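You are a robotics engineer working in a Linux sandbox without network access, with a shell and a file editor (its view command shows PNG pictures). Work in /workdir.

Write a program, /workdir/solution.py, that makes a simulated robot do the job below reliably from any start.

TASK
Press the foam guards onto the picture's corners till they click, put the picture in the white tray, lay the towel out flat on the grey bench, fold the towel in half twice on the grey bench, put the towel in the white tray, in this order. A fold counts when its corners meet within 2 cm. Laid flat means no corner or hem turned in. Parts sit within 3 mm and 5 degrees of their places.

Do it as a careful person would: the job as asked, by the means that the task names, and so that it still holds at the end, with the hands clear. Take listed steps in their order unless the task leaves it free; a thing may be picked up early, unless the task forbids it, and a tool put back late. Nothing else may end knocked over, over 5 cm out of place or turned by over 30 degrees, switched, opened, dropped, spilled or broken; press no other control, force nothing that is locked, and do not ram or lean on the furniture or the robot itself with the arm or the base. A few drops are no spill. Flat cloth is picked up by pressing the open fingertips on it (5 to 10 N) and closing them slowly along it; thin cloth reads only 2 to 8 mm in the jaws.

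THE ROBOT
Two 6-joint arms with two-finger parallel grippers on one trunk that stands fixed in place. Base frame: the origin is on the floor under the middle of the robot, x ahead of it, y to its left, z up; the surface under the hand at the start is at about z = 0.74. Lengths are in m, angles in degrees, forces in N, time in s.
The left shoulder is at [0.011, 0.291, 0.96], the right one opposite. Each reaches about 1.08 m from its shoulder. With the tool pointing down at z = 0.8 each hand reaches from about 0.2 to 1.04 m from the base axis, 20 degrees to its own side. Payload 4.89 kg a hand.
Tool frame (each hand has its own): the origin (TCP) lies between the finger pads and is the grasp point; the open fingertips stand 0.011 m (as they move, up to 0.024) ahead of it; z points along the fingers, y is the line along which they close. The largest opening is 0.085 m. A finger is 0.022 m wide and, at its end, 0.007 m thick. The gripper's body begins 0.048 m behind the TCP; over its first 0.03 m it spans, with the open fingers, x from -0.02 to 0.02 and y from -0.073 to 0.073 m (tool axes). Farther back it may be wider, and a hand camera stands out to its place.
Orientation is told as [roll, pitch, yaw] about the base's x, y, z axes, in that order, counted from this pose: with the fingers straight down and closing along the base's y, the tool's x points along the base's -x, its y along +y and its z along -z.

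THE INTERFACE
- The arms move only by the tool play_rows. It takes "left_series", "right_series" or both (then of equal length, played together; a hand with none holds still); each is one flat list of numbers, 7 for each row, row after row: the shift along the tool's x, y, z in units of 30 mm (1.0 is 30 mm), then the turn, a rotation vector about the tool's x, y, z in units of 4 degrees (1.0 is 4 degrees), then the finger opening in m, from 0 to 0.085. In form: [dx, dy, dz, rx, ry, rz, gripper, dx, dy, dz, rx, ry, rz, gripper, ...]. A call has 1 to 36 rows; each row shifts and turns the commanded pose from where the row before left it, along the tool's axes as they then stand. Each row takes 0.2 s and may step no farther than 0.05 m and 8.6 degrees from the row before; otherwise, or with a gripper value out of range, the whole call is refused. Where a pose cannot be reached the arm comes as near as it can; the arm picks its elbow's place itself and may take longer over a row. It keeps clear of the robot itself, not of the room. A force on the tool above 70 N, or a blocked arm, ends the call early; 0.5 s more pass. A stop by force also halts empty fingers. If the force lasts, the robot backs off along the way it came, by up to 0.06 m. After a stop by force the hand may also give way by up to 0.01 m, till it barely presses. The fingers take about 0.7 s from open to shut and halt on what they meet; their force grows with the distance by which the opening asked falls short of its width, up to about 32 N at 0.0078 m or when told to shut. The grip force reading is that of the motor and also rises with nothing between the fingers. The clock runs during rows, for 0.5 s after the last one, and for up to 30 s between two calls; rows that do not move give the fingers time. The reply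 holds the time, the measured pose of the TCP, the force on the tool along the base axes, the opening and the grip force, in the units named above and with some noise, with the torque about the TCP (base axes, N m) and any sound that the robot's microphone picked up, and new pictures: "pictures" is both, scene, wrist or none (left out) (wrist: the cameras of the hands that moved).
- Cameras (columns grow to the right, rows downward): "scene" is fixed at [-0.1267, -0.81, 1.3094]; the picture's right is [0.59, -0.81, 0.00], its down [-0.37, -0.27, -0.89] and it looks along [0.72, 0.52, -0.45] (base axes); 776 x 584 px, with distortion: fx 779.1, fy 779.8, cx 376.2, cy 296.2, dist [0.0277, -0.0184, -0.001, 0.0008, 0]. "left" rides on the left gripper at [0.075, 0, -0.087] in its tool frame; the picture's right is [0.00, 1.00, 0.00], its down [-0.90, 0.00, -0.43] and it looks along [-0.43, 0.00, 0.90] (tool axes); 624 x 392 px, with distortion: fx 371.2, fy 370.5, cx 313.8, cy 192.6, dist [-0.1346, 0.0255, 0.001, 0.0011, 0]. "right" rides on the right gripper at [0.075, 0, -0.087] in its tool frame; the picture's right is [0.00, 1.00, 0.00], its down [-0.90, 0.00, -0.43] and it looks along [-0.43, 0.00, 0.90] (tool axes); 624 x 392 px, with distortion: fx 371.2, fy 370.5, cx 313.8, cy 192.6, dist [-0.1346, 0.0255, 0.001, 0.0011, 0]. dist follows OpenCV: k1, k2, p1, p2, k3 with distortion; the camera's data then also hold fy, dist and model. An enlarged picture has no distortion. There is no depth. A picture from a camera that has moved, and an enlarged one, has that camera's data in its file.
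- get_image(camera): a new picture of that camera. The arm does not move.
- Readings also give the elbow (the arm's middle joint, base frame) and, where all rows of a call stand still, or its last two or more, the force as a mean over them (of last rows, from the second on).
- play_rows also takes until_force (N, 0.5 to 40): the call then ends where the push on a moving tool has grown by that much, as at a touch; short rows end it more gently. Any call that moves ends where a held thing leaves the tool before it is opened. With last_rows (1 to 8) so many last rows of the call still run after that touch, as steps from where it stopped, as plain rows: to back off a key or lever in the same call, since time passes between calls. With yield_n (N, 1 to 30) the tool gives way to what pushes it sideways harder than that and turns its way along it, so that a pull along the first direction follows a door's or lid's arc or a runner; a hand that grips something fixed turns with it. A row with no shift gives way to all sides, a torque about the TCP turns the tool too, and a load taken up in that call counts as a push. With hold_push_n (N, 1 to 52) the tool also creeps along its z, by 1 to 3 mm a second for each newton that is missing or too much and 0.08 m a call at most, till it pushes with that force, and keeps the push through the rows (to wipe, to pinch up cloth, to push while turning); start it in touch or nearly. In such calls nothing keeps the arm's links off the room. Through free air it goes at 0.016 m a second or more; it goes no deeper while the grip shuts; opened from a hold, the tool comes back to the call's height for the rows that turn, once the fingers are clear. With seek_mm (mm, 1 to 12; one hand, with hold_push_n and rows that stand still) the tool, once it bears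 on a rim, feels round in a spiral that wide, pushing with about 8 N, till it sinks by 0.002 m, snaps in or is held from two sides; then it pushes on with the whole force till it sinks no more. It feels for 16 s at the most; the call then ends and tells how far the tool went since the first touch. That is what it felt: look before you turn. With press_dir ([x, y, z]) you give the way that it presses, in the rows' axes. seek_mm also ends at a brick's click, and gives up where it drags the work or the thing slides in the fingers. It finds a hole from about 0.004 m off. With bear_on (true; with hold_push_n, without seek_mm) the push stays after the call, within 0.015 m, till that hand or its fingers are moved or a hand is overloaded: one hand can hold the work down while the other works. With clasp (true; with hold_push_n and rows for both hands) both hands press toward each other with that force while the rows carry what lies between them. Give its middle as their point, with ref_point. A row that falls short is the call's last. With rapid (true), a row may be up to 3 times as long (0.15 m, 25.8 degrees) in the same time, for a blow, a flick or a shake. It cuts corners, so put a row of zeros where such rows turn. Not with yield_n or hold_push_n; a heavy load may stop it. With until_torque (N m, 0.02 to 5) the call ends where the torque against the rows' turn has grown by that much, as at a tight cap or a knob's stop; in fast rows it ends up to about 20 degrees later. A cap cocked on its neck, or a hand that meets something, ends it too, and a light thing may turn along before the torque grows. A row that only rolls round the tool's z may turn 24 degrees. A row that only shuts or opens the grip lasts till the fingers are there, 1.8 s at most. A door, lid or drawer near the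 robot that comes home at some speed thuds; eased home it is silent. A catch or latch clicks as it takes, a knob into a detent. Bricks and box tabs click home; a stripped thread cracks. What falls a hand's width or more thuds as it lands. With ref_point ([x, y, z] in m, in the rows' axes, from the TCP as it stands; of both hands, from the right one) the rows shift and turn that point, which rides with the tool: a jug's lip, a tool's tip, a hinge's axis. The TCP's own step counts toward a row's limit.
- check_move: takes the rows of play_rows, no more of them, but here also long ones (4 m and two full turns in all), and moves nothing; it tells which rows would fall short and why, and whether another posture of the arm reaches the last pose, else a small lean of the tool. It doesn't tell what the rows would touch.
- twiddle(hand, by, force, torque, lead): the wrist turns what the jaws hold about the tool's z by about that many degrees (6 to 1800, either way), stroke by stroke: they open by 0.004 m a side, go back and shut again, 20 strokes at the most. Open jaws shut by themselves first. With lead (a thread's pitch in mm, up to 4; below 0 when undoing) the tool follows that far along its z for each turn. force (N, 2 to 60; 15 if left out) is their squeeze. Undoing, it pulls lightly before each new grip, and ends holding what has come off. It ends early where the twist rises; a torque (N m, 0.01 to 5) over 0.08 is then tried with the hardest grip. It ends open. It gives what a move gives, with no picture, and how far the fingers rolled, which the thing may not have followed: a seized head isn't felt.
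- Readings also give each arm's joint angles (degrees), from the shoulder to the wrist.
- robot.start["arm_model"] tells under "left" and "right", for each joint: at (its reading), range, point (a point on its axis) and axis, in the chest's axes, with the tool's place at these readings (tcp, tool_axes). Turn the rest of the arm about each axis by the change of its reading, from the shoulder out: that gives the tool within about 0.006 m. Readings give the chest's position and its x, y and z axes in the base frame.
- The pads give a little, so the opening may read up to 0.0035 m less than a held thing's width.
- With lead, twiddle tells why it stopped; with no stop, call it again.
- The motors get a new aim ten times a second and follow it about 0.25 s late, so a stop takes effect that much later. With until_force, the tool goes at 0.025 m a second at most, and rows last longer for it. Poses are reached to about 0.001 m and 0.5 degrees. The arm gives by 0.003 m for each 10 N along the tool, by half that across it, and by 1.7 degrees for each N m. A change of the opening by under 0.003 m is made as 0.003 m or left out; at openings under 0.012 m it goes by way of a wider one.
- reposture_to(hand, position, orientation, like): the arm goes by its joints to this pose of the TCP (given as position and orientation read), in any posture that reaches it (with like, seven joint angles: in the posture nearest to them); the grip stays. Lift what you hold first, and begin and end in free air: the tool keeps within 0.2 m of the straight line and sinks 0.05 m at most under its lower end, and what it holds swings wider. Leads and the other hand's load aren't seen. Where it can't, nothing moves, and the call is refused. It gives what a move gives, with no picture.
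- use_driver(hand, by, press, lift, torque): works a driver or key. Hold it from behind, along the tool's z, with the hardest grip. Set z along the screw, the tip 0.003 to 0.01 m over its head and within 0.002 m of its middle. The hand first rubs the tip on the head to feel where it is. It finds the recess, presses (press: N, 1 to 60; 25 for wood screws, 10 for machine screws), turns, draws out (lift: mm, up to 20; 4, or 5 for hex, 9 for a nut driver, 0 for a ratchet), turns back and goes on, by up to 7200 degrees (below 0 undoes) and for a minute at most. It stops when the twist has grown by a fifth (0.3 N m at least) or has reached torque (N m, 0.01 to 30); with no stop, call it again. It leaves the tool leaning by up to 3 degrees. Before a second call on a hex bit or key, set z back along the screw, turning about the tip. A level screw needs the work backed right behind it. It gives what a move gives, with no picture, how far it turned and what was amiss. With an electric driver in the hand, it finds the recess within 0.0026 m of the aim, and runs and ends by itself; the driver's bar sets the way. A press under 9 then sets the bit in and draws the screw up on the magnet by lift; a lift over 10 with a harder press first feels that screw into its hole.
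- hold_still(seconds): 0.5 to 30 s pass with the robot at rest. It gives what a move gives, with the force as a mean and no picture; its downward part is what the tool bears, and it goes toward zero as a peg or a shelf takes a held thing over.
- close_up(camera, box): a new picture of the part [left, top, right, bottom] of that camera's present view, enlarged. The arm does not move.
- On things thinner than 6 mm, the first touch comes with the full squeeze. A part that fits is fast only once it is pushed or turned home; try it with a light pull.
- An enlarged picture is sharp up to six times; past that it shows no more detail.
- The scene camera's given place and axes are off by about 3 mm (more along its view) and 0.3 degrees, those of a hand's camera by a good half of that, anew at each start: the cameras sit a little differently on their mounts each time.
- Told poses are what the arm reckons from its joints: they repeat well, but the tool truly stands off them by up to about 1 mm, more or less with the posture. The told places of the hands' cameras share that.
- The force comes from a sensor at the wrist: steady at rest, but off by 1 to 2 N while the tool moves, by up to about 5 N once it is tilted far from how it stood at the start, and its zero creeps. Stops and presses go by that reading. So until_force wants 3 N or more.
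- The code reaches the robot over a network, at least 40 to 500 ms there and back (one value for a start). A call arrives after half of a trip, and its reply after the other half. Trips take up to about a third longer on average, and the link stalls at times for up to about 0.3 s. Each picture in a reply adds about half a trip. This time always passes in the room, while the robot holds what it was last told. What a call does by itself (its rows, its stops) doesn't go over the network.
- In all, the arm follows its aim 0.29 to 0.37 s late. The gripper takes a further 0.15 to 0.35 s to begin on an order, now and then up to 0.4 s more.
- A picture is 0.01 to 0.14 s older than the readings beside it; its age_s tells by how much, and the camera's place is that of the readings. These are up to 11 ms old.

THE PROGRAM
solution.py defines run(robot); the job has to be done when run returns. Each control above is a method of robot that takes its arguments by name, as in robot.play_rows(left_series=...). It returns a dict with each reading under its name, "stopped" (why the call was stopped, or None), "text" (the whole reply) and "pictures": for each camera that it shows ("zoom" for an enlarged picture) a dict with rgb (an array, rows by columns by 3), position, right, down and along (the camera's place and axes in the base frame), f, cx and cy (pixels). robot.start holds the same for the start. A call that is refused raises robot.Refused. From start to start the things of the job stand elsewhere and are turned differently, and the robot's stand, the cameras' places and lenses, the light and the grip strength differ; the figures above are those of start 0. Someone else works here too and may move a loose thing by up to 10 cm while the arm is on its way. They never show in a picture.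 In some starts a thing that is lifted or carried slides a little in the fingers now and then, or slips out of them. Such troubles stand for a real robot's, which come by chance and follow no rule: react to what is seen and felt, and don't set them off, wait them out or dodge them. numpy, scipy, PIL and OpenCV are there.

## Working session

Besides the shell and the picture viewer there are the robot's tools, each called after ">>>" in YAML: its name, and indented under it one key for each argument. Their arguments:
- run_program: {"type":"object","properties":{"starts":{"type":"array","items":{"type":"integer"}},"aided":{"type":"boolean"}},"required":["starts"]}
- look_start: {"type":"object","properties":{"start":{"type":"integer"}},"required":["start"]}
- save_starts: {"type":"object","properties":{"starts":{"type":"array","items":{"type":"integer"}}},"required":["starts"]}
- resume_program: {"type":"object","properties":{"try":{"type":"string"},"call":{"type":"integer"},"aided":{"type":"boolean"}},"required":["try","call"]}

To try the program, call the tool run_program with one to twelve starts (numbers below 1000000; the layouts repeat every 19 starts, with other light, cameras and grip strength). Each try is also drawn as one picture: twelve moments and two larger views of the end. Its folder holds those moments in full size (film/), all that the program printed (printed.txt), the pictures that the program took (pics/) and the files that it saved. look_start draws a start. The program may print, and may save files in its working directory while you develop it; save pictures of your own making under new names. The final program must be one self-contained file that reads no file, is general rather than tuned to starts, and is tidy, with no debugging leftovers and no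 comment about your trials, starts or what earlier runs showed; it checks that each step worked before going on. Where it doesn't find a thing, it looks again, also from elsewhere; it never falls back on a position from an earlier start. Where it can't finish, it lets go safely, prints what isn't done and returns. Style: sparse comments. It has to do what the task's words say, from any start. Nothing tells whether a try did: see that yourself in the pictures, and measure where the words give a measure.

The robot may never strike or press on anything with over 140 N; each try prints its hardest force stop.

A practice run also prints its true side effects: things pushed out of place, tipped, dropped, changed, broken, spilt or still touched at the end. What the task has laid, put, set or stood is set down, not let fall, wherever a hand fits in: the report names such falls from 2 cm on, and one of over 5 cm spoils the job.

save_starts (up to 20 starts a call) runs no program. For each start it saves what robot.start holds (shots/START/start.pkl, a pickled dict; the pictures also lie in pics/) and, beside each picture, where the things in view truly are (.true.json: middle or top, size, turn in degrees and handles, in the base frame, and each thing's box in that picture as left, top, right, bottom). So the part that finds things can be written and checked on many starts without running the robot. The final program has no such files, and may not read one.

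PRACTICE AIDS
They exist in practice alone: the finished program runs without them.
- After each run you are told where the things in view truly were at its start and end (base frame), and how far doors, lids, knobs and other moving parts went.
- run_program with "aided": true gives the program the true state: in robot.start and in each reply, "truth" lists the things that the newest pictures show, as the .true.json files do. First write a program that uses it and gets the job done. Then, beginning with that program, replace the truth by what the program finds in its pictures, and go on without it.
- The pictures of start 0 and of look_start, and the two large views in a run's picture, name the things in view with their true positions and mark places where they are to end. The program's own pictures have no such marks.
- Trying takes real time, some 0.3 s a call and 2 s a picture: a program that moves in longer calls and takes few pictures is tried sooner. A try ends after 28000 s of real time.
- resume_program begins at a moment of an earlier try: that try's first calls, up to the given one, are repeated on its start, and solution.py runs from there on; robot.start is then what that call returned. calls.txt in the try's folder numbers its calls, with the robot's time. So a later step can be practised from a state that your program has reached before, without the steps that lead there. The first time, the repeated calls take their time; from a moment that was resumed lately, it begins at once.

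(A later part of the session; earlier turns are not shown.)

```bash
cd /workdir; cat dev/soft.py
```

```text
TIP = 0.0235
PILE = TRAY_FLOOR + FRAME_HEIGHT + GUARD_CAP


def tip_at(p, R, grip=None):
    """The tool pose that puts the shut fingertips at p."""
    return np.asarray(p, float) - TIP * R[:, 2], R, grip


def tilt(R, way, angle):
    """Leans the tool so that the fingers point partly along the way."""
    return turn(np.cross(way, UP), angle) @ R


class Job(Packer):
    """Adds the steps with the towel."""

    def __init__(self, robot):
        super().__init__(robot)
        self.home, self.clicked = None, set()
        absorb(robot.start)  #D

    def tip(self, h):
        return self.pos[h] + TIP * self.rot[h][:, 2]

    def see_towel(self, z=BENCH + 0.005, views=()):
        """Looks until the towel's whole outline has been in sight."""
        views, spot = list(views), self.towel.centre
        elsewhere = iter([(0.55, self.lane), (0.75, self.lane), (0.6, self.lane - 0.25), (0.6, self.lane + 0.2)])
        for n in range(6):
            if n or not views:
                views.append(self.look('right', at(spot, z), 0.42, 0))
            towel = Cloth(views, (0.6, self.lane), 0.46, z)
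            spot = towel.hidden if towel.found else next(elsewhere, None)
            if spot is None or towel.found and n >= 3:
                break
        if not towel.found:
            raise Unfinished('the towel was not found')
        self.towel = towel
        return towel

    def see_lane(self, x, z=BENCH + 0.005):
        """Looks down on the lane with both cameras."""
        self.travel({h: (np.array([x, self.lane + 0.14 * SIDE[h], 1.0]), down(-90 * SIDE[h]), OPEN) for h in HANDS}, pictures='wrist')
        return self.see_towel(z, [self.view(h) for h in HANDS])

    def pinch(self, spots, opening=0.04):
        """Presses the open fingertips on the cloth and shuts them slowly; tells if every hand holds some."""
        self.travel(PARK | {h: tip_at(at(p, 0.82), R, opening) for h, (p, R) in spots.items()})
        self.go({h: tip_at(at(p, 0.775), R) for h, (p, R) in spots.items()})
        for h, (p, R) in spots.items():
            self.move(h, tip_at(at(p, BENCH - 0.005), R), until_force=4)
        self.go(*[{h: (None, None, w) for h in spots} for w in (*np.arange(opening - 0.006, 0.011, -0.006), 0.0)], hold_push_n=7)
        self.go({h: (self.pos[h] + 0.03 * UP,) for h in spots})
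        log('pinch', [(self.gap(h), mm(own()[np.linalg.norm(own() - self.tip(h), axis=1).argmin()] - self.tip(h)), int(np.linalg.norm(own() - self.tip(h), axis=1).argmin())) for h in spots])  #D
        return all(self.gap(h) > 0.0015 for h in spots)

    def let_go(self, hands, opening=0.04):
        """Lowers held cloth until it touches, and opens."""
        self.go({h: tip_at(at(self.tip(h), BENCH + 0.02), self.rot[h]) for h in hands}, until_force=4)
        self.go({h: (None, None, opening) for h in hands} | {'rows': 3}, {h: (at(self.pos[h], 0.88),) for h in hands})

    def uncover(self):
        """Draws the towel off the board if it reaches the picture or the guards."""
        for _ in range(3):
            cloth = self.towel.chart.P[cv2.erode(self.towel.mask, disc(0.008, self.towel.chart.res)) > 0]
            inside = -beyond(self.board, BOARD_SIZE, cloth)
            over, free = cloth[inside > -0.008], cloth[inside < -0.045]
            if np.sum(inside > 0.004) < 20 or not len(free):
                return
            spot = free[np.argmin(np.linalg.norm(free - over.mean(0), axis=1))]
            way = unit(at(spot - over.mean(0), 0))
            log('uncover', len(over), spot.round(3), way.round(2), mm(own()))  #D
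            if self.pinch({'left': (spot, down(wrap(bearing(way), 180)))}):
                reach = np.max((spot - over) @ way) - 0.02
                self.move('left', tip_at(at(spot + 0.3 * reach * way, 0.84), self.rot['left']), tip_at(at(spot + reach * way, 0.82), self.rot['left']), step=0.02)
            self.let_go(['left'])
            self.see_towel(BENCH + 0.01)
            log('uncovered', mm(own()), towel_fact())  #D

    def abreast(self, x, z, width, lean=0, grip=None, **pace):
        """Both hands' fingertips side by side over the lane."""
        return {h: tip_at((x, self.lane + SIDE[h] * width / 2, z), tilt(down(0), X, lean), grip) for h in HANDS} | pace

    def edge_grips(self, towel, tried):
        """The two pinches to lift the towel by, and whether its body will hang on the hands' far side."""
        plans = []
        for (cost, first, second), beyond_hands in itertools.product(towel.edges(), (True, False)):
            half = [min((bearing(tip.behind) - bearing(tip.ahead)) % 360 / 2, 28) for tip in (first, second)]
            pinches = [(first.point + 0.027 * turn(UP, half[0]) @ first.ahead, first.ahead),
                       (second.point + 0.027 * turn(UP, -half[1]) @ second.behind, second.behind)]
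            spots = {h: (p, down(bearing(along) + 90 * SIDE[h])) for h, (p, along) in zip(HANDS, pinches[::1 if beyond_hands else -1])}
            swing = abs(wrap(bearing(spots['left'][0] - spots['right'][0]) - 90))
            cost += sum(weight for pair, weight in tried if all(apart(p, q) < 0.045 for (p, _), q in zip(pinches, pair)))
            if swing < 125:
                plans.append((cost + swing / 1000 + 0.03 * (not beyond_hands), spots, beyond_hands, [p for p, _ in pinches]))
        for _, spots, beyond_hands, pair in sorted(plans, key=lambda plan: plan[0]):
            if self.can_pinch(spots):
                tried.append([pair, 0.12])
                log('edge %.2f' % _, beyond_hands, mm(pair), [round(lean_and_yaw(R)[1]) for _, R in spots.values()], 'of', len(plans), 'best %.2f' % min(p[0] for p in plans))  #D
                return spots, beyond_hands
        return None, None

    def can_pinch(self, spots):
        """Whether the fingers clear the tray and the arms have room from there to the middle of the lane."""
        way = {}
        for h, (p, R) in spots.items():
            yaw = lean_and_yaw(R)[1]
            if beyond(self.tray, TRAY_SIZE, place((*p[:2], yaw), oblong(0.044, 0.11))).min() < 0 or p[0] < self.front:
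                return False
            end = self.abreast(self.shelf_free, 1.0, 0.18)[h][0]
            way[h] = [tip_at(at(p, 0.745), R)] + [(at(p, 0.97) * (1 - t) + end * t, down(yaw * (1 - t))) for t in np.linspace(0, 1, 9)]
        return self.room(way) >= -0.005

    @property
    def shelf_free(self):
        """How far out upright hands can be held high."""
        return min(0.6, self.front + SHELF_SETBACK - 0.09)

    def drape(self, toward):
        """Lifts the towel by an edge, draws the edge taut and lays the towel toward the robot or away from it."""
        both, x = self.abreast, self.shelf_free
        self.go({h: (at(self.pos[h], 0.95),) for h in HANDS}, both(x, 1.0, 0.18), both(x, 1.165, 0.18))
        self.go(both(x, 1.165, 0.35), until_force=3)
        width = self.pos['left'][1] - self.pos['right'][1] - 0.003
        log('taut %.3f' % width, [self.gap(h) for h in HANDS])  #D
        if toward:
            swing = [both(x + 0.18, 1.16, width, 55, step=0.03), both(0.92, 1.16, width, 68, step=0.03), both(0.92, 1.16, width, 68, rows=4)]
            x, short = self.near + 0.01, 0.06
        else:
            swing = [both(self.near - 0.08, 1.165, width, step=0.025), both(self.near - 0.08, 1.165, width, rows=4)]
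            x, short = self.near + 0.39, -0.06
        self.go(*swing, both(x + short, 0.79, width, step=0.025), both(x, 0.75, width, step=0.02))
        wide = max(0.33, width + 0.02)
        self.go(both(x, 0.75, width + 0.02, 0, 0.03, rows=3), both(x, 0.746, min(width + 0.04, wide)), both(x, 0.746, wide, step=0.01), both(x, 0.83, wide))

    def lay_flat(self):
        towel, tried = self.see_towel(BENCH + 0.008), []
        for _ in range(14):
            spots, toward = self.edge_grips(towel, tried)
            if spots is None:
                raise Unfinished('the towel shows no two corners to take it by')
            if self.pinch(spots):
                tried[-1][1] = 0.3
                self.drape(toward)
            else:
                self.let_go(HANDS)
            towel = self.see_lane(self.near + 0.22)
            corners = towel.flat()
            if corners is not None and apart(corners.mean(0), (self.near + 0.2, self.lane)) < 0.08:
                return corners
        raise Unfinished('the towel does not lie flat')

    def scoop(self, spots, depth, push, lean, layers):
        """Takes an edge: one finger pins the cloth that far in while the other pushes the edge up against it.
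        A spot is a point on the edge, the way out across the edge and the upright tool's rotation."""
        wide, pinned = (depth + 0.011) / math.cos(math.radians(lean)), 0.011 * (layers > 2)

        def pose(h, opening, rise):
            p, out, R = spots[h]
            sin = max(math.sin(math.radians(lean)), pinned / (opening + 0.007))
            R, inner = tilt(R, -out, math.degrees(math.asin(sin))), max(0.002 * layers, (opening + 0.007) * sin)
            return at(p - out * depth, BENCH + inner + rise) + (out * math.sqrt(1 - sin ** 2) - UP * sin) * opening / 2 - tip_lead(opening) * R[:, 2], R

        rise = max(0.004, LAYER * layers + 0.002 - max(0.002 * layers, (wide + 0.007) * math.sin(math.radians(lean))))
        self.travel({h: (*pose(h, wide, rise + 0.06), wide) for h in spots})
        self.go({h: pose(h, wide, rise) for h in spots}, step=0.03)
        narrow = max(0.012, 0.004 * layers)
        steps = np.linspace(wide, narrow, int((wide - narrow) / 0.004) + 1)
        self.go({h: () for h in spots} | {'rows': 6},
                *[{h: (*pose(h, now, rise), ask) for h in spots} for now, ask in zip([*steps, 0.003 * layers + 0.001], [*steps[1:], 0.0, 0.0])],
                hold_push_n=push)
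        log('scoop', [(self.gap(h), round(self.tip(h)[2], 4)) for h in spots])  #D
        return all(self.gap(h) > 0.001 for h in spots)

    def carry_over(self, goals, way, peak, end, lean):
        """Arches the held edge over to the goals and slips the fingers off it."""
        start, R = {h: self.tip(h) for h in goals}, dict(self.rot)
        length = np.mean([apart(start[h], goals[h]) for h in goals])

        def leg(t, z, **pace):
            return {h: tip_at(at(start[h] + (goals[h] - start[h]) * t, z), tilt(R[h], way, -lean * t)) for h in goals} | pace

        self.go(leg(0.03 / length, BENCH + 0.048), leg(0.38, BENCH + peak), leg(0.62, BENCH + peak - 0.005),
                leg(1 - 0.025 / length, end + 0.03), leg(1, end, step=0.012), step=0.022)
        log('held', [self.gap(h) for h in goals])  #D
        self.go({h: (self.pos[h] + 0.006 * way, None, 0.03) for h in goals} | {'rows': 3},
                {h: (self.pos[h] + 0.035 * UP + 0.012 * way,) for h in goals} | {'step': 0.012},
                {h: (at(self.pos[h] + 0.012 * way, 0.9), R[h]) for h in goals})

    def fold_lengthwise(self, corners):
        near_right, far_right, far_left, near_left = corners
        hem, goal = unit(far_left - far_right), unit(near_left - near_right)
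        out, way = np.cross(hem, UP), np.cross(UP, goal)
        spots = {h: (p - SIDE[h] * 0.02 * hem, out, down(bearing(out) - 90 * SIDE[h])) for h, p in zip(HANDS, (far_left, far_right))}
        self.scoop(spots, 0.037, 7, 2, 1)
        self.carry_over({'left': near_left - 0.02 * goal - 0.034 * way, 'right': near_right + 0.028 * goal - 0.036 * way}, way, 0.133, 0.755, 0)
        before = own()  #D
        towel = self.see_lane(self.near + 0.1, BENCH + 0.008)
        log('FOLD1', mm(own()[1] - own()[2]), mm(own()[0] - own()[3]), 'STILL', mm(own() - before), 'seen', mm(towel.corners()[0] - corners[[0, 0, 3, 3]]), towel_fact())  #D
        return towel

    def fold_across(self, corners):
        near_right, _, _, near_left = corners
        way = unit(near_left - near_right)
        along = np.cross(way, UP)
        back = {'left': 0.178, 'right': 0.024}
        self.scoop({h: (near_right + along * back[h], -way, tilt(down(bearing(along)), -along * SIDE[h], 9)) for h in HANDS}, 0.033, 8, 9, 2)
        self.carry_over({h: near_left + along * (back[h] + 0.003) - 0.026 * way for h in HANDS}, way, 0.098, 0.764, 39)
        self.towel.centre = near_left + 0.1 * along - 0.07 * way
        towel = self.see_towel(BENCH + 0.012)
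        log('FOLD2', *spread(), 'seen', mm(towel.corners()[0] - near_left), 'c2', mm(own()[np.linalg.norm(own() - near_left, axis=1).argmin()] - near_left), towel_fact())  #D
        return towel

    def laying(self, flip):
        """The fingertips' way down onto the picture for the towel that hangs by its near edge, and the way in which it will lie."""
        plans = []
        for yaw in self.frame[2] + np.array([0, 180]):
            way = [tip_at(place((*self.frame[:2], yaw), (x, 0.026), PILE + z), tilt(down(yaw + flip), heading(yaw), lean)) for x, z, lean in (
                (0.08, 0.26, 20), (0.08, 0.182, 20), (0.068, 0.143, 20), (-0.032, 0.085, 31), (-0.052, 0.06, 35))]
            plans.append((min(self.ease('right', *way), 0.01) - 1e-5 * abs(wrap(yaw)), way, yaw))
        return max(plans, key=lambda plan: plan[0])[1:]

    def box_towel(self, towel):
        h = 'right'
        _, _, far_left, near_left = towel.corners()[0]
        along = unit(far_left - near_left)
        self.locate_tray()
        self.locate_frame(h)
        before = own()[[1, 0, 3]] - own()[2]  #D
        flip = max((90, -90), key=lambda flip: self.ease(h, *self.laying(flip)[0], (near_left, tilt(down(bearing(along) + flip), along, 33))))
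        R = down(bearing(along) + flip)
        self.scoop({h: (near_left + 0.05 * np.cross(along, UP), -along, R)}, 0.06, 8, 10, 4)
        start = self.tip(h)
        self.move(h, *[tip_at(at(start + x * along, z), tilt(R, along, lean)) for x, z, lean in ((0.015, 0.79, 33), (0.13, 0.92, 20), (0.15, 1.03, 20))], step=0.025)
        log('lifted', self.gap(h))  #D
        way, yaw = self.laying(flip)
        self.move(h, way[0], (), (), step=0.025)
        if self.watch_tray():
            way, yaw = self.laying(flip)
        log('carried', self.gap(h), *spread(yaw))  #D
        self.move(h, *way, step=0.02)
        p = self.pos[h] - 0.06 * self.rot[h][:, 2]
        self.move(h, (None, None, 0.04), (), (), (p,), (at(p, 0.95),), step=0.025)
        self.look(h, at(self.tray, 0.78), 0.32, yaw)
        log('BOXED', round(yaw), 'DELTA', mm((own()[[1, 0, 3]] - own()[2]) @ turn(UP, yaw - bearing(along)) - before), *spread(yaw), 'c2', mm(local((*self.frame[:2], yaw), own()[2])), towel_fact())  #D
```

```bash
cd /workdir; cat dev/base.py dev/debug.py dev/kin.py dev/rig.py dev/main.py dev/e19.py dev/e25.py dev/e21.py
```

```text
import itertools
import math
from collections import namedtuple

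import cv2
import numpy as np
from scipy.ndimage import distance_transform_edt, gaussian_filter1d, map_coordinates, minimum_filter1d
from scipy.spatial.transform import Rotation as Rot

HOME = np.diag([-1.0, 1.0, -1.0])
X, Y, UP = np.eye(3)
OPEN = 0.085
HANDS = ('left', 'right')
SIDE = {'left': 1.0, 'right': -1.0}
OTHER = {'left': 'right', 'right': 'left'}
LENS = np.array([0.075, 0, -0.087])


def unit(v):
    v = np.asarray(v, float)
    return v / (np.linalg.norm(v) + 1e-12)


def wrap(a, period=360.0):
    return (a + period / 2) % period - period / 2


def heading(a):
    return np.array([math.cos(math.radians(a)), math.sin(math.radians(a)), 0.0])


def bearing(v):
    return math.degrees(math.atan2(v[1], v[0]))


def turn(axis, a):
    return Rot.from_rotvec(unit(axis) * math.radians(a)).as_matrix()


def down(yaw, pitch=0.0, roll=0.0):
    return Rot.from_euler('xyz', [roll, pitch, yaw], degrees=True).as_matrix() @ HOME


def at(p, z):
    return np.array([p[0], p[1], z], float)


def apart(a, b):
    return math.hypot(a[0] - b[0], a[1] - b[1])


def lean_and_yaw(R):
    axis = np.cross(-UP, R[:, 2])
    lean = unit(axis) * math.atan2(np.linalg.norm(axis), -R[2, 2])
    return lean, bearing(Rot.from_rotvec(-lean).apply(-R[:, 0]))
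import json, time
np.set_printoptions(suppress=True, linewidth=200, legacy='1.25')
KNOWN = {}
def log(*a):
    with open('log.txt', 'a') as f: print('%6.1f' % KNOWN.get('t', 0), *a, file=f)
def absorb(r):
    KNOWN['t'] = r['t']; names = {}
    for t in r.get('truth') or []:
        t = dict(t)
        if t['name'] == 'picture board' and 'centre' not in t: t['centre'] = t['top']
        t.setdefault('centre', t.get('top')); names.setdefault(t['name'], []).append(t)
    KNOWN.update(names)
    if names:
        with open('truth.jsonl', 'a') as f: f.write(json.dumps({'t': r['t'], 'n': KNOWN.get('n', 0), 'truth': r['truth']}) + '\n')
def trace(g, way, options):
    r = g.last; KNOWN['n'] = KNOWN.get('n', 0) + 1; absorb(r)
    extra = ' | '.join(l for l in r['text'].split('\n') if not l.startswith(('left_', 'right_', 'chest', 't:', 'left joints', 'right joints', 'stops so far', 'picture', 'truth', 'hardest press')))
    if extra and not ('until_force' in options and 'as much as was asked' in extra and 'heard' not in extra): log('  !', KNOWN['n'], extra[:230])
def miss(g, name, p, per=180):
    if name not in KNOWN: return '-'
    t = min(KNOWN[name], key=lambda t: apart(t['centre'], p)); c = t['centre']
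    return '(%.1f %.1f %.1f)' % ((p[0] - c[0]) * 1000, (p[1] - c[1]) * 1000, wrap(p[2] - t['yaw'], per))
def fact(g, name):
    return [{k: v for k, v in t.items() if k in ('centre', 'yaw', 'tilt', 'foot_top_z')} for t in KNOWN.get(name, [])]
def mm(v): return (np.asarray(v)[..., :2] * 1000).round().astype(int).tolist()
def own():
    return np.array(KNOWN['towel'][0]['own_corners']) if 'towel' in KNOWN else np.zeros((4, 3))
def towel_fact():
    if 'towel' not in KNOWN: return '-'
    t = KNOWN['towel'][0]; return 'open %.2f top %.3f' % (t['lies_open'], t['top_z'])
def spread(yaw=0):
    C = own(); k = np.argsort(C[:, 2]); return 'SPREAD %.0f' % (1000 * max(apart(a, b) for a in C for b in C)), 'REL', (((C[[1, 0, 3]] - C[2]) @ turn(UP, yaw)) * 1000).round().astype(int).tolist()
def nearguard(p):
    return min(KNOWN['corner guard'], key=lambda t: apart(t['centre'], p)) if 'corner guard' in KNOWN else None
def inhand(g, side):
    p, R = g.measured('left'); t = nearguard(p)
    if t is None: return '-'
    return 'inhand %s' % ((((np.array(t['centre']) - p) @ R) - (0.007, 0, GUARD_GRIP + 0.0095)) * 1000).round().astype(int).tolist()
def trueseat(frame, k):
    t = KNOWN['picture'][0]; return seat(np.array([*t['centre'][:2], frame[2] + wrap(t['yaw'] - frame[2], 180)]), k)
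def seatmiss(frame, k):
    return mm(seat(frame, k) - trueseat(frame, k)) if 'picture' in KNOWN else '-'
def truemiss(k, frame):
    if 'picture' not in KNOWN: return '-'
    s = trueseat(frame, k); t = nearguard(s); return 'true', mm(np.array(t['centre']) - s), round(1000 * (t['centre'][2] - 0.773))
def stack(g): return ((own()[[2, 1, 0, 3]] - g.tip('right')) @ g.rot['right'] * 1000).round().astype(int).tolist()
BASE = {h: np.array([0.06, 0.42 * SIDE[h], 0.96]) for h in HANDS}
SHELF_SETBACK, SHELF_UNDERSIDE, BENCH_DEPTH = 0.445, 1.35, 0.8
PARK = {h: (np.array([0.36, 0.58 * SIDE[h], 1.05]), down(0)) for h in HANDS}


def norm(v):
    return np.linalg.norm(v, axis=-1, keepdims=True)


def dot(a, b):
    return np.sum(a * b, -1, keepdims=True)


def arm_shape(h, p, R):
    """For tool poses (N x 3, N x 3 x 3): the spare reach, the last joint's angle and capsules round the links."""
    s, shoulder = -SIDE[h], BASE[h]
    x, y, z = R[..., 0], R[..., 1], R[..., 2]
    wrist = p - 0.242 * z
    d = wrist - shoulder
    rho = np.maximum(np.hypot(d[:, 0], d[:, 1]), 0.135)
    a = np.arctan2(d[:, 1], d[:, 0]) - s * np.arcsin(0.134 / rho)
    f = np.stack([np.cos(a), np.sin(a), 0 * a], -1)
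    n = np.cross(UP, f)
    u = np.cross(z, n)
    u /= norm(u) + 1e-9
    knuckle = wrist - 0.1 * u
    n = n * s
    span = knuckle - 0.134 * n - shoulder
    D = norm(span)
    slope = np.arctan2(span[:, 2:], dot(span, f)) + np.arccos(np.clip((0.425 ** 2 + D ** 2 - 0.392 ** 2) / (0.85 * D), -1, 1))
    elbow = shoulder + 0.425 * (np.cos(slope) * f + np.sin(slope) * UP)
    roll = np.degrees(np.arctan2(dot(np.cross(-x, u), z), dot(-x, u)))[:, 0]
    lens = p + 0.075 * x - 0.087 * z
    links = [(shoulder + 0.138 * n, elbow + 0.138 * n, 0.055), (shoulder - 0.1 * UP + 0 * n, shoulder + 0.138 * n, 0.06),
             (elbow + 0.02 * n, elbow + 0.147 * n, 0.055), (elbow + 0.007 * n, knuckle - 0.127 * n, 0.04),
             (knuckle - 0.147 * n, knuckle, 0.04), (knuckle - 0.01 * u, wrist + 0.01 * u, 0.04),
             (wrist - 0.02 * z, p - 0.09 * z, 0.043), (lens, lens - 0.02 * x - 0.03 * z, 0.025),
             (p - 0.055 * z - 0.04 * y, p - 0.055 * z + 0.04 * y, 0.025), (p - 0.055 * z, p + 0.01 * z, 0.02)]
    return 0.817 - D[:, 0], roll, links


def capsule_gap(a, b):
    (p, p1, r), (q, q1, s) = a, b
    u, v, w = p1 - p, q1 - q, p - q
    uu, uv, vv, uw, vw = dot(u, u), dot(u, v), dot(v, v), dot(u, w), dot(v, w)
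    i = np.clip((uv * vw - vv * uw) / (uu * vv - uv * uv + 1e-12), 0, 1)
    j = np.clip((uv * i + vw) / vv, 0, 1)
    i = np.clip((uv * j - uw) / uu, 0, 1)
    return norm(w + i * u - j * v)[:, 0] - r - s


def headroom(link, front):
    """How far a link stays from the shelf over the bench and from the wall behind it."""
    a, b, radius = link
    x, _, z = (a - front * X + np.linspace(0, 1, 5)[:, None, None] * (b - a)).T
    return np.minimum(np.maximum(SHELF_SETBACK - x, SHELF_UNDERSIDE - z), BENCH_DEPTH - x).min() - radius


class Rig:
    """Plays straight moves for one or both hands and keeps track of the commanded poses."""

    def __init__(self, robot):
        self.robot = robot
        self.last = robot.start
        self.front = 0.2
        self.grip = {h: OPEN for h in HANDS}
        self.pos, self.rot, self.heard, self.cut = {}, {}, '', False
        for h in HANDS:
            self.pos[h], self.rot[h] = self.measured(h)

    def measured(self, h):
        o = self.last[h + '_orientation']
        return np.array(self.last[h + '_position'], float), down(o[2], o[1], o[0])

    def gap(self, h):
        return self.last[h + '_finger_gap']

    def squeeze(self, h):
        return self.last[h + '_finger_force']

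    def force(self, h):
        return np.array(self.last[h + '_force'], float)

    def follow(self, h, slack):
        p, R = self.measured(h)
        push = -self.force(h) @ R[:, 2]
        if push > 3:
            p = p + 0.0003 * push * R[:, 2]
        if np.linalg.norm(p - self.pos[h]) > slack:
            self.pos[h] = p
        if Rot.from_matrix(R.T @ self.rot[h]).magnitude() > 8 * slack:
            self.rot[h] = R

    def path(self, legs, step):
        """A leg maps hands to (position, rotation, opening), None for no change, and may give 'rows' and 'step'."""
        hands = [h for h in HANDS if any(h in leg for leg in legs)]
        way = {h: [(self.pos[h], self.rot[h], self.grip[h])] for h in hands}
        for leg in legs:
            n, spans = leg.get('rows', 1), {}
            for h in hands:
                p, R, _ = way[h][-1]
                q, S, grip = (a if b is None else b for a, b in zip(way[h][-1], (*leg.get(h, ()), None, None, None)))
                (lean, yaw), (lean1, yaw1) = lean_and_yaw(R), lean_and_yaw(S)
                roll = np.diff(arm_shape(h, np.array([p, q]), np.array([R, S]))[1])[0]
                spin = wrap(yaw1 - yaw)
                if abs(spin) > 30:
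                    spin = roll + wrap(spin - roll)
                spans[h] = (p, q - p, lean, lean1 - lean, yaw, spin, grip)
                angle = math.degrees(np.linalg.norm(lean1 - lean))
                angle = math.sqrt(angle ** 2 + spin ** 2 + angle * abs(spin))
                n = max(n, math.ceil(np.linalg.norm(q - p) / leg.get('step', step)), math.ceil(angle / 8.0))
            for h, (p, dp, lean, dlean, yaw, spin, grip) in spans.items():
                for t in np.arange(1, n + 1) / n:
                    way[h].append((p + t * dp, Rot.from_rotvec(lean + t * dlean).as_matrix() @ down(yaw + t * spin), grip))
        return way

    def go(self, *legs, step=0.045, pictures='none', **options):
        way = self.path(legs, step)
        total = len(next(iter(way.values()))) - 1
        for i in range(0, total, 36):
            end, series = min(i + 36, total), {}
            for h, poses in way.items():
                series[h + '_series'] = [
                    float(x) for (p, R, _), (q, S, grip) in zip(poses[i:end], poses[i + 1:end + 1])
                    for x in (*(R.T @ (q - p) / 0.03), *(Rot.from_matrix(R.T @ S).as_rotvec(degrees=True) / 4), grip)]
            self.last = self.robot.play_rows(pictures=pictures if end == total else 'none', **series, **options)
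            self.heard += self.last['text']
            trace(self, way, options)  #D
            self.cut = bool(self.last['stopped']) or 'out of reach' in self.last['text']
            for h in way:
                self.pos[h], self.rot[h], self.grip[h] = way[h][end]
                self.follow(h, 0.0 if self.cut else 0.001 if 'hold_push_n' in options else 0.002)
            if self.cut:
                break
        return self.last

    def move(self, h, *way, **options):
        return self.go(*[{h: w} for w in way], **options)

    def room(self, way):
        """The least margin along the poses to the arms' reach, wrist stops, own bases, the room and each other."""
        margin, links = 1.0, {}
        for h in HANDS:
            poses = way.get(h, [(self.pos[h], self.rot[h])])
            spare, roll, links[h] = arm_shape(h, np.array([w[0] for w in poses]), np.array([w[1] for w in poses]))
            if h in way:
                own = min(capsule_gap(a, b).min() for a in links[h][:2] for b in links[h][4:])
                margin = min(margin, spare.min() - 0.002, (173 - np.abs(roll).max()) / 1000, own - 0.055,
                             *(headroom(link, self.front) - 0.008 for link in links[h][3:]))
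        return min(margin, min(capsule_gap(a, b).min() for a in links['left'] for b in links['right']) - 0.005)

    def ease(self, h, *poses):
        """The margin of one arm at these poses while the other is parked."""
        return self.room({h: poses, OTHER[h]: [PARK[OTHER[h]]]})

    def travel(self, goals, height=0.89, **options):
        """Goes up, over and down to the goals by the first route on which the arms have room."""
        rise = {h: (at(self.pos[h], max(self.pos[h][2], height)),) for h in HANDS if self.pos[h][2] < height and h in goals}
        over = {h: (at(p, max(p[2], height)), *rest) for h, (p, *rest) in goals.items()}
        aside = [leg for h in HANDS if h not in goals for leg in ({h: (at(self.pos[h], max(self.pos[h][2], 0.95)),)}, {h: PARK[h]})]
        midway = {h: (at((0.52, 0.3 * SIDE[h]), over[h][0][2]), None, *goals[h][2:]) for h in goals}
        singly = [{h: over[h]} for h in goals]
        routes = [[over], aside[:1] + [dict(over, **aside[1])] if aside else singly, aside + singly[::-1],
                  aside + [midway, over], aside + [midway] + singly, aside + [midway] + singly[::-1]]
        best = (-9, None)
        for route in routes:
            legs = [rise] * bool(rise) + route + [goals] * any(p[2] < height for p, *_ in goals.values())
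            margin = self.room({h: poses[1:] for h, poses in self.path(legs, 0.045).items()})
            if margin > best[0] + 0.003:
                best = (margin, legs)
            if best[0] >= 0:
                break
        if best[0] < 0: log('tight route %.3f' % best[0], {h: goals[h][0].round(2) for h in goals})  #D
        return self.go(*best[1], *[{h: () for h in goals}] * ('pictures' in options), **options)
def run(robot):
    job = Job(robot)
    try:
        job.survey()
        job.fit_guards()
        job.slide_board(clearing=True)
        job.box_picture()
        corners = job.lay_flat()
        job.fold_lengthwise(corners)
        job.box_towel(job.fold_across(corners))
        job.restore_board()
    except Unfinished as e:
        print('Not done:', e)
    job.travel(PARK, pictures='both')
import traceback
def run(robot):
    job = Job(robot)
    def attempt(*steps):
        try:
            for step in steps: step()
        except Unfinished as e: log('FAIL', e); print('FAIL', e)
        except Exception: log('CRASH', traceback.format_exc()[-600:]); print('CRASH')
    def towel():
        corners = job.lay_flat()
        job.fold_lengthwise(corners)
        job.box_towel(job.fold_across(corners))
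    attempt(job.survey, job.fit_guards, lambda: job.slide_board(True), job.box_picture, towel)
    attempt(job.restore_board)
    job.travel(PARK, pictures='both')
def run(robot):
    job = setup(robot)
    job.look('right', (0.5, -0.4, 0.75), 0.45, 0)
    t = KNOWN['white tray'][0]; job.tray = np.array([*t['centre'][:2], t['yaw']])
    t = KNOWN['picture'][0]; job.frame = np.array([*t['centre'][:2], t['yaw']])
    job.board = np.array([0.45, 0.3, 0]); job.plan_lane(); job.towel = namedtuple('T', 'centre')(np.array([0.55, job.lane, 0.75]))
    job.look('right', (0.55, job.lane, 0.75), 0.45, 0)
    if KNOWN['towel'][0]['lies_open'] > 0.9:
        corners = job.see_lane(job.near + 0.22).flat()
        job.fold_lengthwise(corners)
        towel = job.fold_across(corners)
    else:
        towel = job.see_towel(BENCH + 0.012)
    job.box_towel(towel)
V = (0.085, 0.042, 48, 52, 0.043, 0.035, 0.027, 0.05, -10, 35, 0.022)
def setup(robot):
    job = Job(robot)
    job.grip = {h: job.gap(h) if job.gap(h) < 0.08 else OPEN for h in HANDS}
    job.front, job.near, job.lane = 0.271, 0.40, -0.07
    job.travel({'left': (*PARK['left'], OPEN)}, pictures='both')
    return job
def snap(job, tag, box=(180, 60, 460, 300)):
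    z = job.robot.close_up(camera='left', box=list(box))['pictures']['zoom']['rgb']
    KNOWN.setdefault('snaps', []).append(cv2.putText(cv2.resize(np.ascontiguousarray(z[::-1, ::-1, :3]), (392, 336), interpolation=cv2.INTER_AREA), tag, (4, 18), 0, 0.6, (255, 255, 0), 2))
    S = KNOWN['snaps'] + [KNOWN['snaps'][0] * 0] * (-len(KNOWN['snaps']) % 4)
    cv2.imwrite('snaps.png', np.vstack([np.hstack(S[i:i + 4]) for i in range(0, len(S), 4)])[..., ::-1])
```

```bash
cd /workdir; cat dev/rigid.py
```

```text
class Unfinished(Exception):
    pass


def seat(frame, k):
    """The pose of a guard on the frame's corner k."""
    corner = -(oblong(*FRAME_SIZE) - oblong(0.037, 0.037))[k]
    return np.array([*place(frame, corner)[:2], frame[2] + 90 * k])


def beyond(pose, size, P):
    """How far points lie outside an oblong thing."""
    return (np.abs(local(pose, P)) - np.array(size) / 2).max(-1)


def bar_grips(frame):
    """Tool poses over the middles of the frame's long bars."""
    return [(place(frame, (0, side * (FRAME_SIZE[1] - BAR) / 2), 0.8), down(frame[2] + flip)) for side in (1, -1) for flip in (0, 180)]


class Packer(Scout):
    """The steps with the board, the guards and the picture."""

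    def overlook(self, x, slant, spread=0.0):
        self.travel({h: eye(np.array([x, (0.285 + spread) * SIDE[h] - 0.135, BENCH]), 0.54, 0, slant) for h in HANDS}, pictures='wrist')
        return [self.view(h) for h in HANDS]

    def survey(self):
        """Finds the bench's front edge first, since the shelf over the bench limits the later views."""
        views = []
        for x, spread in ((0.36, 0), (0.4, 0.12)):
            views += self.overlook(x, -2, spread)
            front = find_front(views)
            if front is not None:
                break
        else:
            raise Unfinished('the bench was not found')
        self.front = front
        for depth, slant, spread in ((0.42, 18, 0), (0.25, 8, 0.12), (0.5, 26, 0.2)):
            views += self.overlook(front + depth, slant, spread)
            self.tray = find_tray(views, (0.6, -0.45), (0.4, 0.45))
            self.frame = find_frame(views, (0.6, 0.05), (0.4, 0.5))
            self.board = None if self.frame is None else find_board(views, self.frame, 0.3, front)
            self.towel = Cloth(views, (0.6, -0.1), (0.45, 0.45), BENCH + 0.01)
            if self.tray is not None and self.board is not None and self.towel.found:
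                self.plan_lane()
                log('survey', len(views), 'front %.3f' % front, fact(self, 'grey bench'), miss(self, 'white tray', self.tray), miss(self, 'picture', self.frame), miss(self, 'picture board', self.board))  #D
                return
        raise Unfinished('the board, the picture, the towel and the tray were not all found')

    def ground(self, p):
        """The height of what lies under p."""
        if beyond(self.tray, TRAY_SIZE, p) < 0:
            return TRAY_FLOOR
        return BOARD_TOP if beyond(self.board, BOARD_SIZE, p) < 0 else BENCH

    def locate_frame(self, h, aside=0.0):
        """Looks at the picture from above, or from that far toward the board's middle."""
        foot, yaw = self.ground(self.frame), lean_and_yaw(self.rot[h])[1]
        spot = at(self.frame, foot) + aside * unit(at(self.board - self.frame, 0))
        for rise, half, yaw in ((0.3, 0.14, yaw + wrap(self.frame[2] - yaw, 180)), (0.45, 0.3, 0), (0.5, 0.45, 90 * SIDE[h])):
            view = self.look(h, spot, rise, yaw)
            frame = find_frame([view], self.frame, half, foot)
            if frame is not None:
                frame[2] = self.frame[2] + wrap(frame[2] - self.frame[2], 180)
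                shifted, self.frame = apart(frame, self.frame) > 0.025, frame
                if shifted and foot == TRAY_FLOOR:
                    self.locate_tray()
                elif shifted:
                    self.locate_board(self.board)
                return self.locate_frame(h, aside) if shifted or self.ground(frame) != foot else view
        raise Unfinished('the picture was not found')

    def grip_frame(self, h, grip):
        """Takes the frame by a long bar; grip is an index into bar_grips."""
        (p, R), foot = bar_grips(self.frame)[grip], self.ground(self.frame)
        self.travel({h: (at(p, foot + 0.1), R, 0.034)}, pictures='wrist')
        frame, agree = fit_frame([self.view(h)], self.frame, foot)
        log('bar agree %.2f' % agree, miss(self, 'picture', frame))  #D
        if agree < 0.4:
            return False
        self.frame = frame
        p, R = bar_grips(frame)[grip]
        self.move(h, (at(p, foot + 0.052), R))
        self.move(h, (at(p, foot + 0.021),), until_force=4)
        if self.pos[h][2] < foot + 0.037:
            self.move(h, (self.pos[h] + 0.002 * UP,), (None, None, 0.0))
            if abs(self.gap(h) - BAR) < 0.004:
                return True
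        self.move(h, (None, None, 0.034), (at(p, foot + 0.1),))
        return False

    def plan_lane(self):
        """Chooses the strip of bench for the towel: beside the tray and in reach of both hands."""
        self.near = max(0.40, self.front + 0.035)
        tray_side = place(self.tray, oblong(*TRAY_SIZE))[:, 1].max()
        self.lane = max(tray_side + 0.228, 0.595 - math.sqrt(max(0.885 ** 2 - (self.near + 0.155) ** 2, 0)))

    def board_shift(self, clearing):
        """The slide of the board that brings the guards' work, or else the picture, in easy reach, and may free the lane."""
        def cost(shift):
            work = [apart(p + shift, BASE['left']) for p in place(self.board, oblong(0.133, 0.25))]
            far = min(apart(p + shift, BASE['right']) for p, _ in bar_grips(self.frame)) if clearing else max(work)
            overhang = self.front + 0.09 - self.board[0] - shift[0]
            return abs(shift[0]) + np.maximum((far - 0.87, (0.325 - min(work)) * (not clearing), overhang), 0) @ (10, 5, 20)

        self.plan_lane()
        aside = max(0, self.lane + 0.20 - place(self.board, oblong(*BOARD_SIZE))[:, 1].min()) * clearing
        return min((aside * Y + dx * X for dx in np.arange(-20, 21) / 100), key=cost)

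    def slide_board(self, clearing):
        """Slides the board by the picture, which sits between its stops."""
        h = 'left'
        for _ in range(5):
            shift = self.board_shift(clearing)
            if np.linalg.norm(shift) < 0.015 or self.ground(self.frame) != BOARD_TOP:
                return
            grips = bar_grips(self.frame)
            grip = min(range(4), key=lambda k: apart(grips[k][0], self.board) + 1e-4 * abs(wrap(lean_and_yaw(grips[k][1])[1]))
                       - 20 * min(self.ease(h, grips[k], (grips[k][0] + shift, grips[k][1])), 0))
            if self.grip_frame(h, grip):
                self.home = self.board if self.home is None else self.home
                start = self.pos[h].copy()
                self.move(h, (start + shift[1] * Y - 0.001 * UP,), (start + shift - 0.001 * UP,), step=0.013)
                moved = at(self.pos[h] - start, 0)
                self.frame, self.board = self.frame + moved, self.board + moved
                self.move(h, (None, None, 0.034), (at(self.pos[h], 0.86),))
            self.locate_board(self.board)
            self.locate_frame(h)
            log('pulled', shift.round(3), 'lane %.3f %.3f' % (self.near, self.lane), miss(self, 'picture board', self.board), miss(self, 'picture', self.frame))  #D
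        raise Unfinished('the board could not be slid out of the way')

    def locate_board(self, near):
        views = []
        for rise, yaw, half in ((0.42, 0, 0.3), (0.45, 60, 0.3), (0.5, -50, 0.45)):
            views.append(self.look('left', at(near, BOARD_TOP), rise, yaw))
            board = find_board(views, near, half, self.front)
            if board is not None and apart(board, near) > 0.05 and len(views) == 1:
                near = board
            elif board is not None:
                board[2] = self.board[2] + wrap(board[2] - self.board[2], 180)
                self.board = board
                return views
        raise Unfinished('the board was not found')

    def loose_guards(self, view):
        """Looks for guards that are on no corner yet; gives each with the height of its top and the view that shows it."""
        spot = at(2 * self.board - self.frame, BOARD_TOP)
        for rise, yaw in ((0, 0), (0.3, None), (0.4, 0), (0.4, 90), (0.5, -60)):
            if rise:
                view = self.look('left', spot if yaw is None else at(self.board, BOARD_TOP), rise, yaw)
            for top in GUARD_TOPS[:3 if rise else 1]:
                guards = [(guard, top, view) for guard in find_guards([view], spot, 0.14 + rise / 2, top)
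                          if all(apart(guard, seat(self.frame, k)) > 0.025 for k in self.clicked)]
                if guards:
                    return guards
        raise Unfinished('no loose guard was found')

    def fit_guards(self):
        """Each guard goes on the corner that matches its place among the four."""
        h = 'left'
        self.uncover()
        self.slide_board(clearing=False)
        guards = self.loose_guards(self.locate_frame(h, 0.04))
        self.calibrate(h, [guard for guard, _, _ in guards], guards[0][1])
        for _ in range(10):
            guards, plans = self.loose_guards(self.locate_frame(h, 0.04)), []
            log('frame', miss(self, 'picture', self.frame), 'loose', len(guards))  #D
            for n, side in itertools.product(range(len(guards)), (0, 1)):
                strays = {k: apart(guards[n][0], self.stock(k)) for k in {0, 1, 2, 3} - self.clicked}
                corners = sorted(strays, key=strays.get)
                way = self.path([{h: self.guard_grip(pose, side)} for pose in (guards[n][0], seat(self.frame, corners[0]))], 0.03)[h]
                plans.append((len(way) - 20000 * min(self.ease(h, *way[1:]) - 0.008, 0) + 100 * (strays[corners[0]] > 0.025), n, side, corners))
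            _, n, side, corners = min(plans)
            over = self.take_guard(*guards[n], side)
            k = None if over is None else self.set_guard(corners, side, over)
            if k is not None and self.press_guard(k):
                self.clicked.add(k)
            if len(self.clicked) == 4:
                return
        raise Unfinished('not all guards clicked on')

    def stock(self, k):
        """The place on the board's free half that matches corner k."""
        return 2 * self.board - self.frame + 0.8 * (seat(self.frame, k) - self.frame)

    @staticmethod
    def guard_grip(pose, side, z=0.8):
        """The tool pose across a guard's full width, with the camera on its inner side."""
        return place(pose, np.roll((-0.007, 0), side), z), down(pose[2] + 180 + 90 * side)

    def take_guard(self, guard, top, overview, side):
        """Grips a loose guard; gives how far the TCP then stands over its top."""
        h, sight = 'left', at(guard, top) - overview.c
        self.travel({h: (*self.guard_grip(guard, side, max(top, GUARD_TOPS[0]) + 0.065), 0.062)}, height=0.84, pictures='wrist')
        view, fits = self.view(h), []
        for z in GUARD_TOPS:
            guess = at(overview.c + sight * (z - overview.c[2]) / sight[2], guard[2])
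            pose, agree = fit_guard([view], guess, z, (0.007, 0.005, 0.003, 0.0015))
            fits.append((agree - 40 * apart(pose, guess), z, pose))
        agree, top, guard = max(fits, key=lambda fit: fit[0])
        log('guard', [round(f[0], 2) for f in fits], miss(self, 'corner guard', guard, 360))  #D
        if agree < 0.4:
            return None
        p, R = self.guard_grip(guard, side, top + GUARD_GRIP)
        self.move(h, (p + 0.017 * UP, R))
        self.move(h, (p,), until_force=5)
        if not self.cut:
            self.move(h, *[(None, None, opening) for opening in (0.05, 0.045, 0.04, 0.035, 0.031, 0.027)])
            log(' grip', self.gap(h), self.last[h + '_finger_force'], self.force(h), inhand(self, side), 'over %.1f' % (1000 * (self.measured(h)[0][2] - top - GUARD_GRIP)))  #D
            if not self.cut and self.holds_guard():
                return self.measured(h)[0][2] - top
        self.move(h, (None, None, 0.07), (p + 0.06 * UP,))
        return None

    def holds_guard(self):
        return 0.0283 < self.gap('left') < 0.051 and self.squeeze('left') > 6

    def see_held(self, side, over):
        """The pose of the held guard, which the grip may squash, and how well the picture agrees."""
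        view, (p, R) = self.view('left'), self.measured('left')
        held = at(p + 0.007 * R[:, 0], lean_and_yaw(R)[1] - 180 - 90 * side)
        return fit_guard([view], held, p[2] - over, (0.007, 0.005, 0.003, 0.0015), np.roll((1, min(self.gap('left') / 0.048, 1)), side))

    def set_guard(self, corners, side, over):
        """Carries the held guard low to the first of the corners that takes it and starts it on; gives that corner."""
        h, foot = 'left', self.ground(self.frame)
        level = foot + FRAME_HEIGHT + GUARD_HEIGHT
        for k in corners:
            p, R = self.guard_grip(seat(self.frame, k), side, level + over + 0.004)
            self.move(h, (at(self.pos[h], 0.819),), (at(p, 0.819), R), (p,), (), (), (), step=0.03, pictures='wrist')
            for attempt in range(5):
                if self.squeeze(h) < 6:
                    self.move(h, (None, None, OPEN), (at(self.pos[h], 0.86),))
                    return None
                squashed = self.gap(h) < 0.045
                held, agree = self.see_held(side, over)
                frame, fits = fit_frame([self.view(h)], self.frame, foot)
                log(' over', k, self.gap(h), 'agree %.2f %.2f' % (agree, fits), 'over %.1f' % (1000 * (over - GUARD_GRIP)), inhand(self, side), miss(self, 'corner guard', held, 360), 'seat', seatmiss(self.frame, k), seatmiss(frame, k))  #D
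                if agree < 0.4 or fits < 0.3 or apart(frame, self.frame) > 0.008 or squashed and attempt:
                    break
                goal, rest = seat(frame if attempt % 2 else self.frame, k), level + over
                spin = turn(UP, wrap(goal[2] - held[2]))
                p, R = at(goal, rest + 0.003) + spin @ at(self.pos[h] - held, 0), spin @ self.rot[h]
                self.move(h, (p, R), (), pictures='wrist' if squashed else 'none')
                if squashed:
                    continue
                self.heard = ''
                self.move(h, (at(p, rest - 0.0085),), step=0.003, until_force=6)
                sunk = rest - self.pos[h][2]
                log(' in %.1f' % (1000 * sunk), self.force(h), truemiss(k, self.frame))  #D
                if sunk < -0.003:
                    over -= sunk
                elif sunk < 0.007:
                    self.move(h, (), (), (), hold_push_n=15, seek_mm=4)
                    log(' seek %.1f' % (1000 * (rest - self.measured(h)[0][2])), self.force(h), truemiss(k, self.frame))  #D
                if self.measured(h)[0][2] < rest - 0.005:
                    self.move(h, (None, None, 0.06), (at(self.pos[h], rest + 0.03),))
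                    return k
                self.move(h, (at(p, level + over + 0.004),), (), pictures='wrist')
            if not squashed:
                break
        p, R = self.guard_grip(at(self.stock(k), seat(self.frame, k)[2]), side, 0.819)
        self.move(h, (at(self.pos[h], 0.819),), (p, R), step=0.03)
        self.move(h, (at(p, self.ground(p) + GUARD_HEIGHT + over - 0.004),), until_force=4)
        self.move(h, (None, None, 0.07), (at(p, 0.86),))
        return None

    def press_guard(self, k):
        """Presses a started guard home with shut fingers."""
        h, home = 'left', self.ground(self.frame) + FRAME_HEIGHT + GUARD_CAP + tip_lead(0)
        for spot in ((-0.005, -0.005), (0.006, -0.009), (-0.009, 0.006)):
            p = place(seat(self.frame, k), spot, home)
            self.move(h, (None, None, 0.0), (p + 0.03 * UP,), (p + 0.013 * UP,))
            self.move(h, (p - 0.004 * UP,), step=0.004, until_force=5)
            if self.pos[h][2] > home - 0.003:
                self.go({h: (), 'rows': 6}, hold_push_n=35)
            level = self.measured(h)[0][2] - home
            log(' press %.1f' % (1000 * level), 'snap' in self.heard, self.force(h))  #D
            self.move(h, (p + 0.03 * UP,))
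            if 'snap' in self.heard and abs(level) < 0.003:
                return True
            if level > 0.0075:
                break
        return False

    def watch_tray(self):
        """Checks with the left camera that the tray is still where it was; tells if it has moved."""
        self.travel({'left': eye(at(self.tray, TRAY_RIM), 0.4, -90, 45)}, pictures='wrist')
        tray = find_tray([self.view('left')], self.tray, 0.3)
        log('watch', None if tray is None else miss(self, 'white tray', tray))  #D
        if tray is None or apart(tray, self.tray) < 0.015:
            return False
        tray[2] = self.tray[2] + wrap(tray[2] - self.tray[2], 180)
        if self.ground(self.frame) == TRAY_FLOOR:
            self.frame = at(place(tray, local(self.tray, self.frame)), self.frame[2] + tray[2] - self.tray[2])
        self.tray = tray
        return True

    def locate_tray(self):
        views = []
        for rise, yaw in ((0.42, 0), (0.45, 70), (0.5, -50)):
            views.append(self.look('right', at(self.tray, TRAY_RIM), rise, yaw))
            tray = find_tray(views, self.tray, 0.33)
            if tray is not None:
                self.tray = tray
                return views
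        raise Unfinished('the tray was not found')

    def box_picture(self):
        h = 'right'
        for _ in range(4):
            self.locate_tray()
            self.locate_frame(h)
            foot = self.ground(self.frame)
            plans = []
            for grip, flip in itertools.product(range(4), (90, 270)):
                start, end = bar_grips(self.frame)[grip], bar_grips(self.tray + (0, 0, flip))[grip]
                rolls = arm_shape(h, *map(np.array, zip(start, end)))[1]
                ease = self.ease(h, start, end, (start[0] + 0.06 * UP, start[1]))
                plans.append((abs(rolls[1] - rolls[0]) + abs(rolls[0]) / 4 - 20000 * min(ease - 0.01, 0), grip, flip))
            _, grip, flip = min(plans)
            if not self.grip_frame(h, grip):
                continue
            lift = self.pos[h][2] - foot
            high = TRAY_RIM + 0.045 + lift
            p, R = bar_grips(self.tray + (0, 0, flip))[grip]
            self.move(h, (at(self.pos[h], high),), (at(p, high), R), step=0.03)
            log('carried', self.gap(h), self.force(h), fact(self, 'picture'))  #D
            if self.gap(h) > 0.01 and self.watch_tray():
                p, R = bar_grips(self.tray + (0, 0, flip))[grip]
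                self.move(h, (at(p, high), R), step=0.03)
            if self.gap(h) > 0.01:
                self.move(h, (at(p, TRAY_FLOOR + lift - 0.004),), until_force=5)
                if 0.003 < self.pos[h][2] - TRAY_FLOOR - lift < 0.04:
                    self.move(h, (at(p, TRAY_FLOOR + lift),), until_force=12)
            log('set down %.1f' % (1000 * (self.pos[h][2] - lift - TRAY_FLOOR)), self.force(h))  #D
            self.frame = self.tray + (*(self.pos[h] - p)[:2], flip)
            self.move(h, (None, None, 0.034), (), (at(self.pos[h], 0.86),))
            view = self.locate_frame(h)
            log('boxed', miss(self, 'picture', self.frame), fact(self, 'picture'))  #D
            if beyond(self.tray, TRAY_SIZE, place(self.frame, oblong(*FRAME_SIZE))).max() < 0:
                top, seats = TRAY_FLOOR + FRAME_HEIGHT + GUARD_CAP, [seat(self.frame, k) for k in range(4)]
                fits = [fit_guard([view], pose, top) for pose in seats]
                log('seats', [(round(agree, 2), round(1000 * apart(pose, goal), 1)) for (pose, agree), goal in zip(fits, seats)])  #D
                if any(agree < 0.4 or apart(pose, goal) > 0.004 for (pose, agree), goal in zip(fits, seats)):
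                    print('A guard does not seem to sit on its corner.')
                self.calibrate(h, seats, top)
                return
        raise Unfinished('the picture is not in the tray')

    def restore_board(self):
        """Pushes the board back to its place, along its own axes, with both fingertips on an edge."""
        h = 'left'
        for _ in range(8):
            if self.home is None:
                return
            self.locate_board(self.board)
            off, twist = local(self.board, self.home), wrap(self.home[2] - self.board[2], 180)
            log('restore', (off * 1000).round(), round(twist, 1), miss(self, 'picture board', self.board))  #D
            if np.linalg.norm(off) < 0.015 and abs(twist) < 8:
                return
            pushes = []
            for axis, share, flip in itertools.product((0, 1), (1, 0.7, 0.4), (0, 180)):
                yaw = self.board[2] + 90 * axis + 180 * (off[axis] < 0)
                shift, swing = max(abs(off[axis]) * share, 0.004), np.clip(twist, -15, 15)
                end = at(self.board, 0) + shift * heading(yaw)
                back, z = BOARD_SIZE[axis] / 2 + 0.011, BENCH + 0.005 + tip_lead(OPEN)
                first = (at(self.board, z) - (back + 0.018) * heading(yaw), down(yaw + flip))
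                last = (at(end, z) - back * heading(yaw + swing), down(yaw + swing + flip))
                rim = place((*end[:2], self.board[2]), oblong(*BOARD_SIZE) * np.array([1, 0.5, 0])[:, None, None])
                safe = (end[0] > min(self.front + 0.07, self.board[0]) and beyond(self.tray, TRAY_SIZE, rim).min() > 0.02
                        and end[0] < self.front + 0.68 and self.ease(h, first, last, (first[0] + 0.1 * UP, first[1])) >= 0)
                if safe:
                    pushes.append((shift - 1e-5 * abs(wrap(yaw + flip)), first, last, end))
            if not pushes:
                break
            _, first, last, end = max(pushes, key=lambda push: push[0])
            self.travel({h: (first[0] + 0.025 * UP, first[1], OPEN)}, height=0.84)
            self.move(h, (first[0],), until_force=5)
            if not self.cut:
                self.move(h, (first[0] + 0.018 * unit(last[0] - first[0]),), last, step=0.016)
                self.board = np.array([*end[:2], self.board[2]])
            self.move(h, (self.pos[h] - 0.008 * unit(last[0] - first[0]),), (at(self.pos[h], 0.86) - 0.008 * unit(last[0] - first[0]),))
        raise Unfinished('the board is not back in its place')
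```

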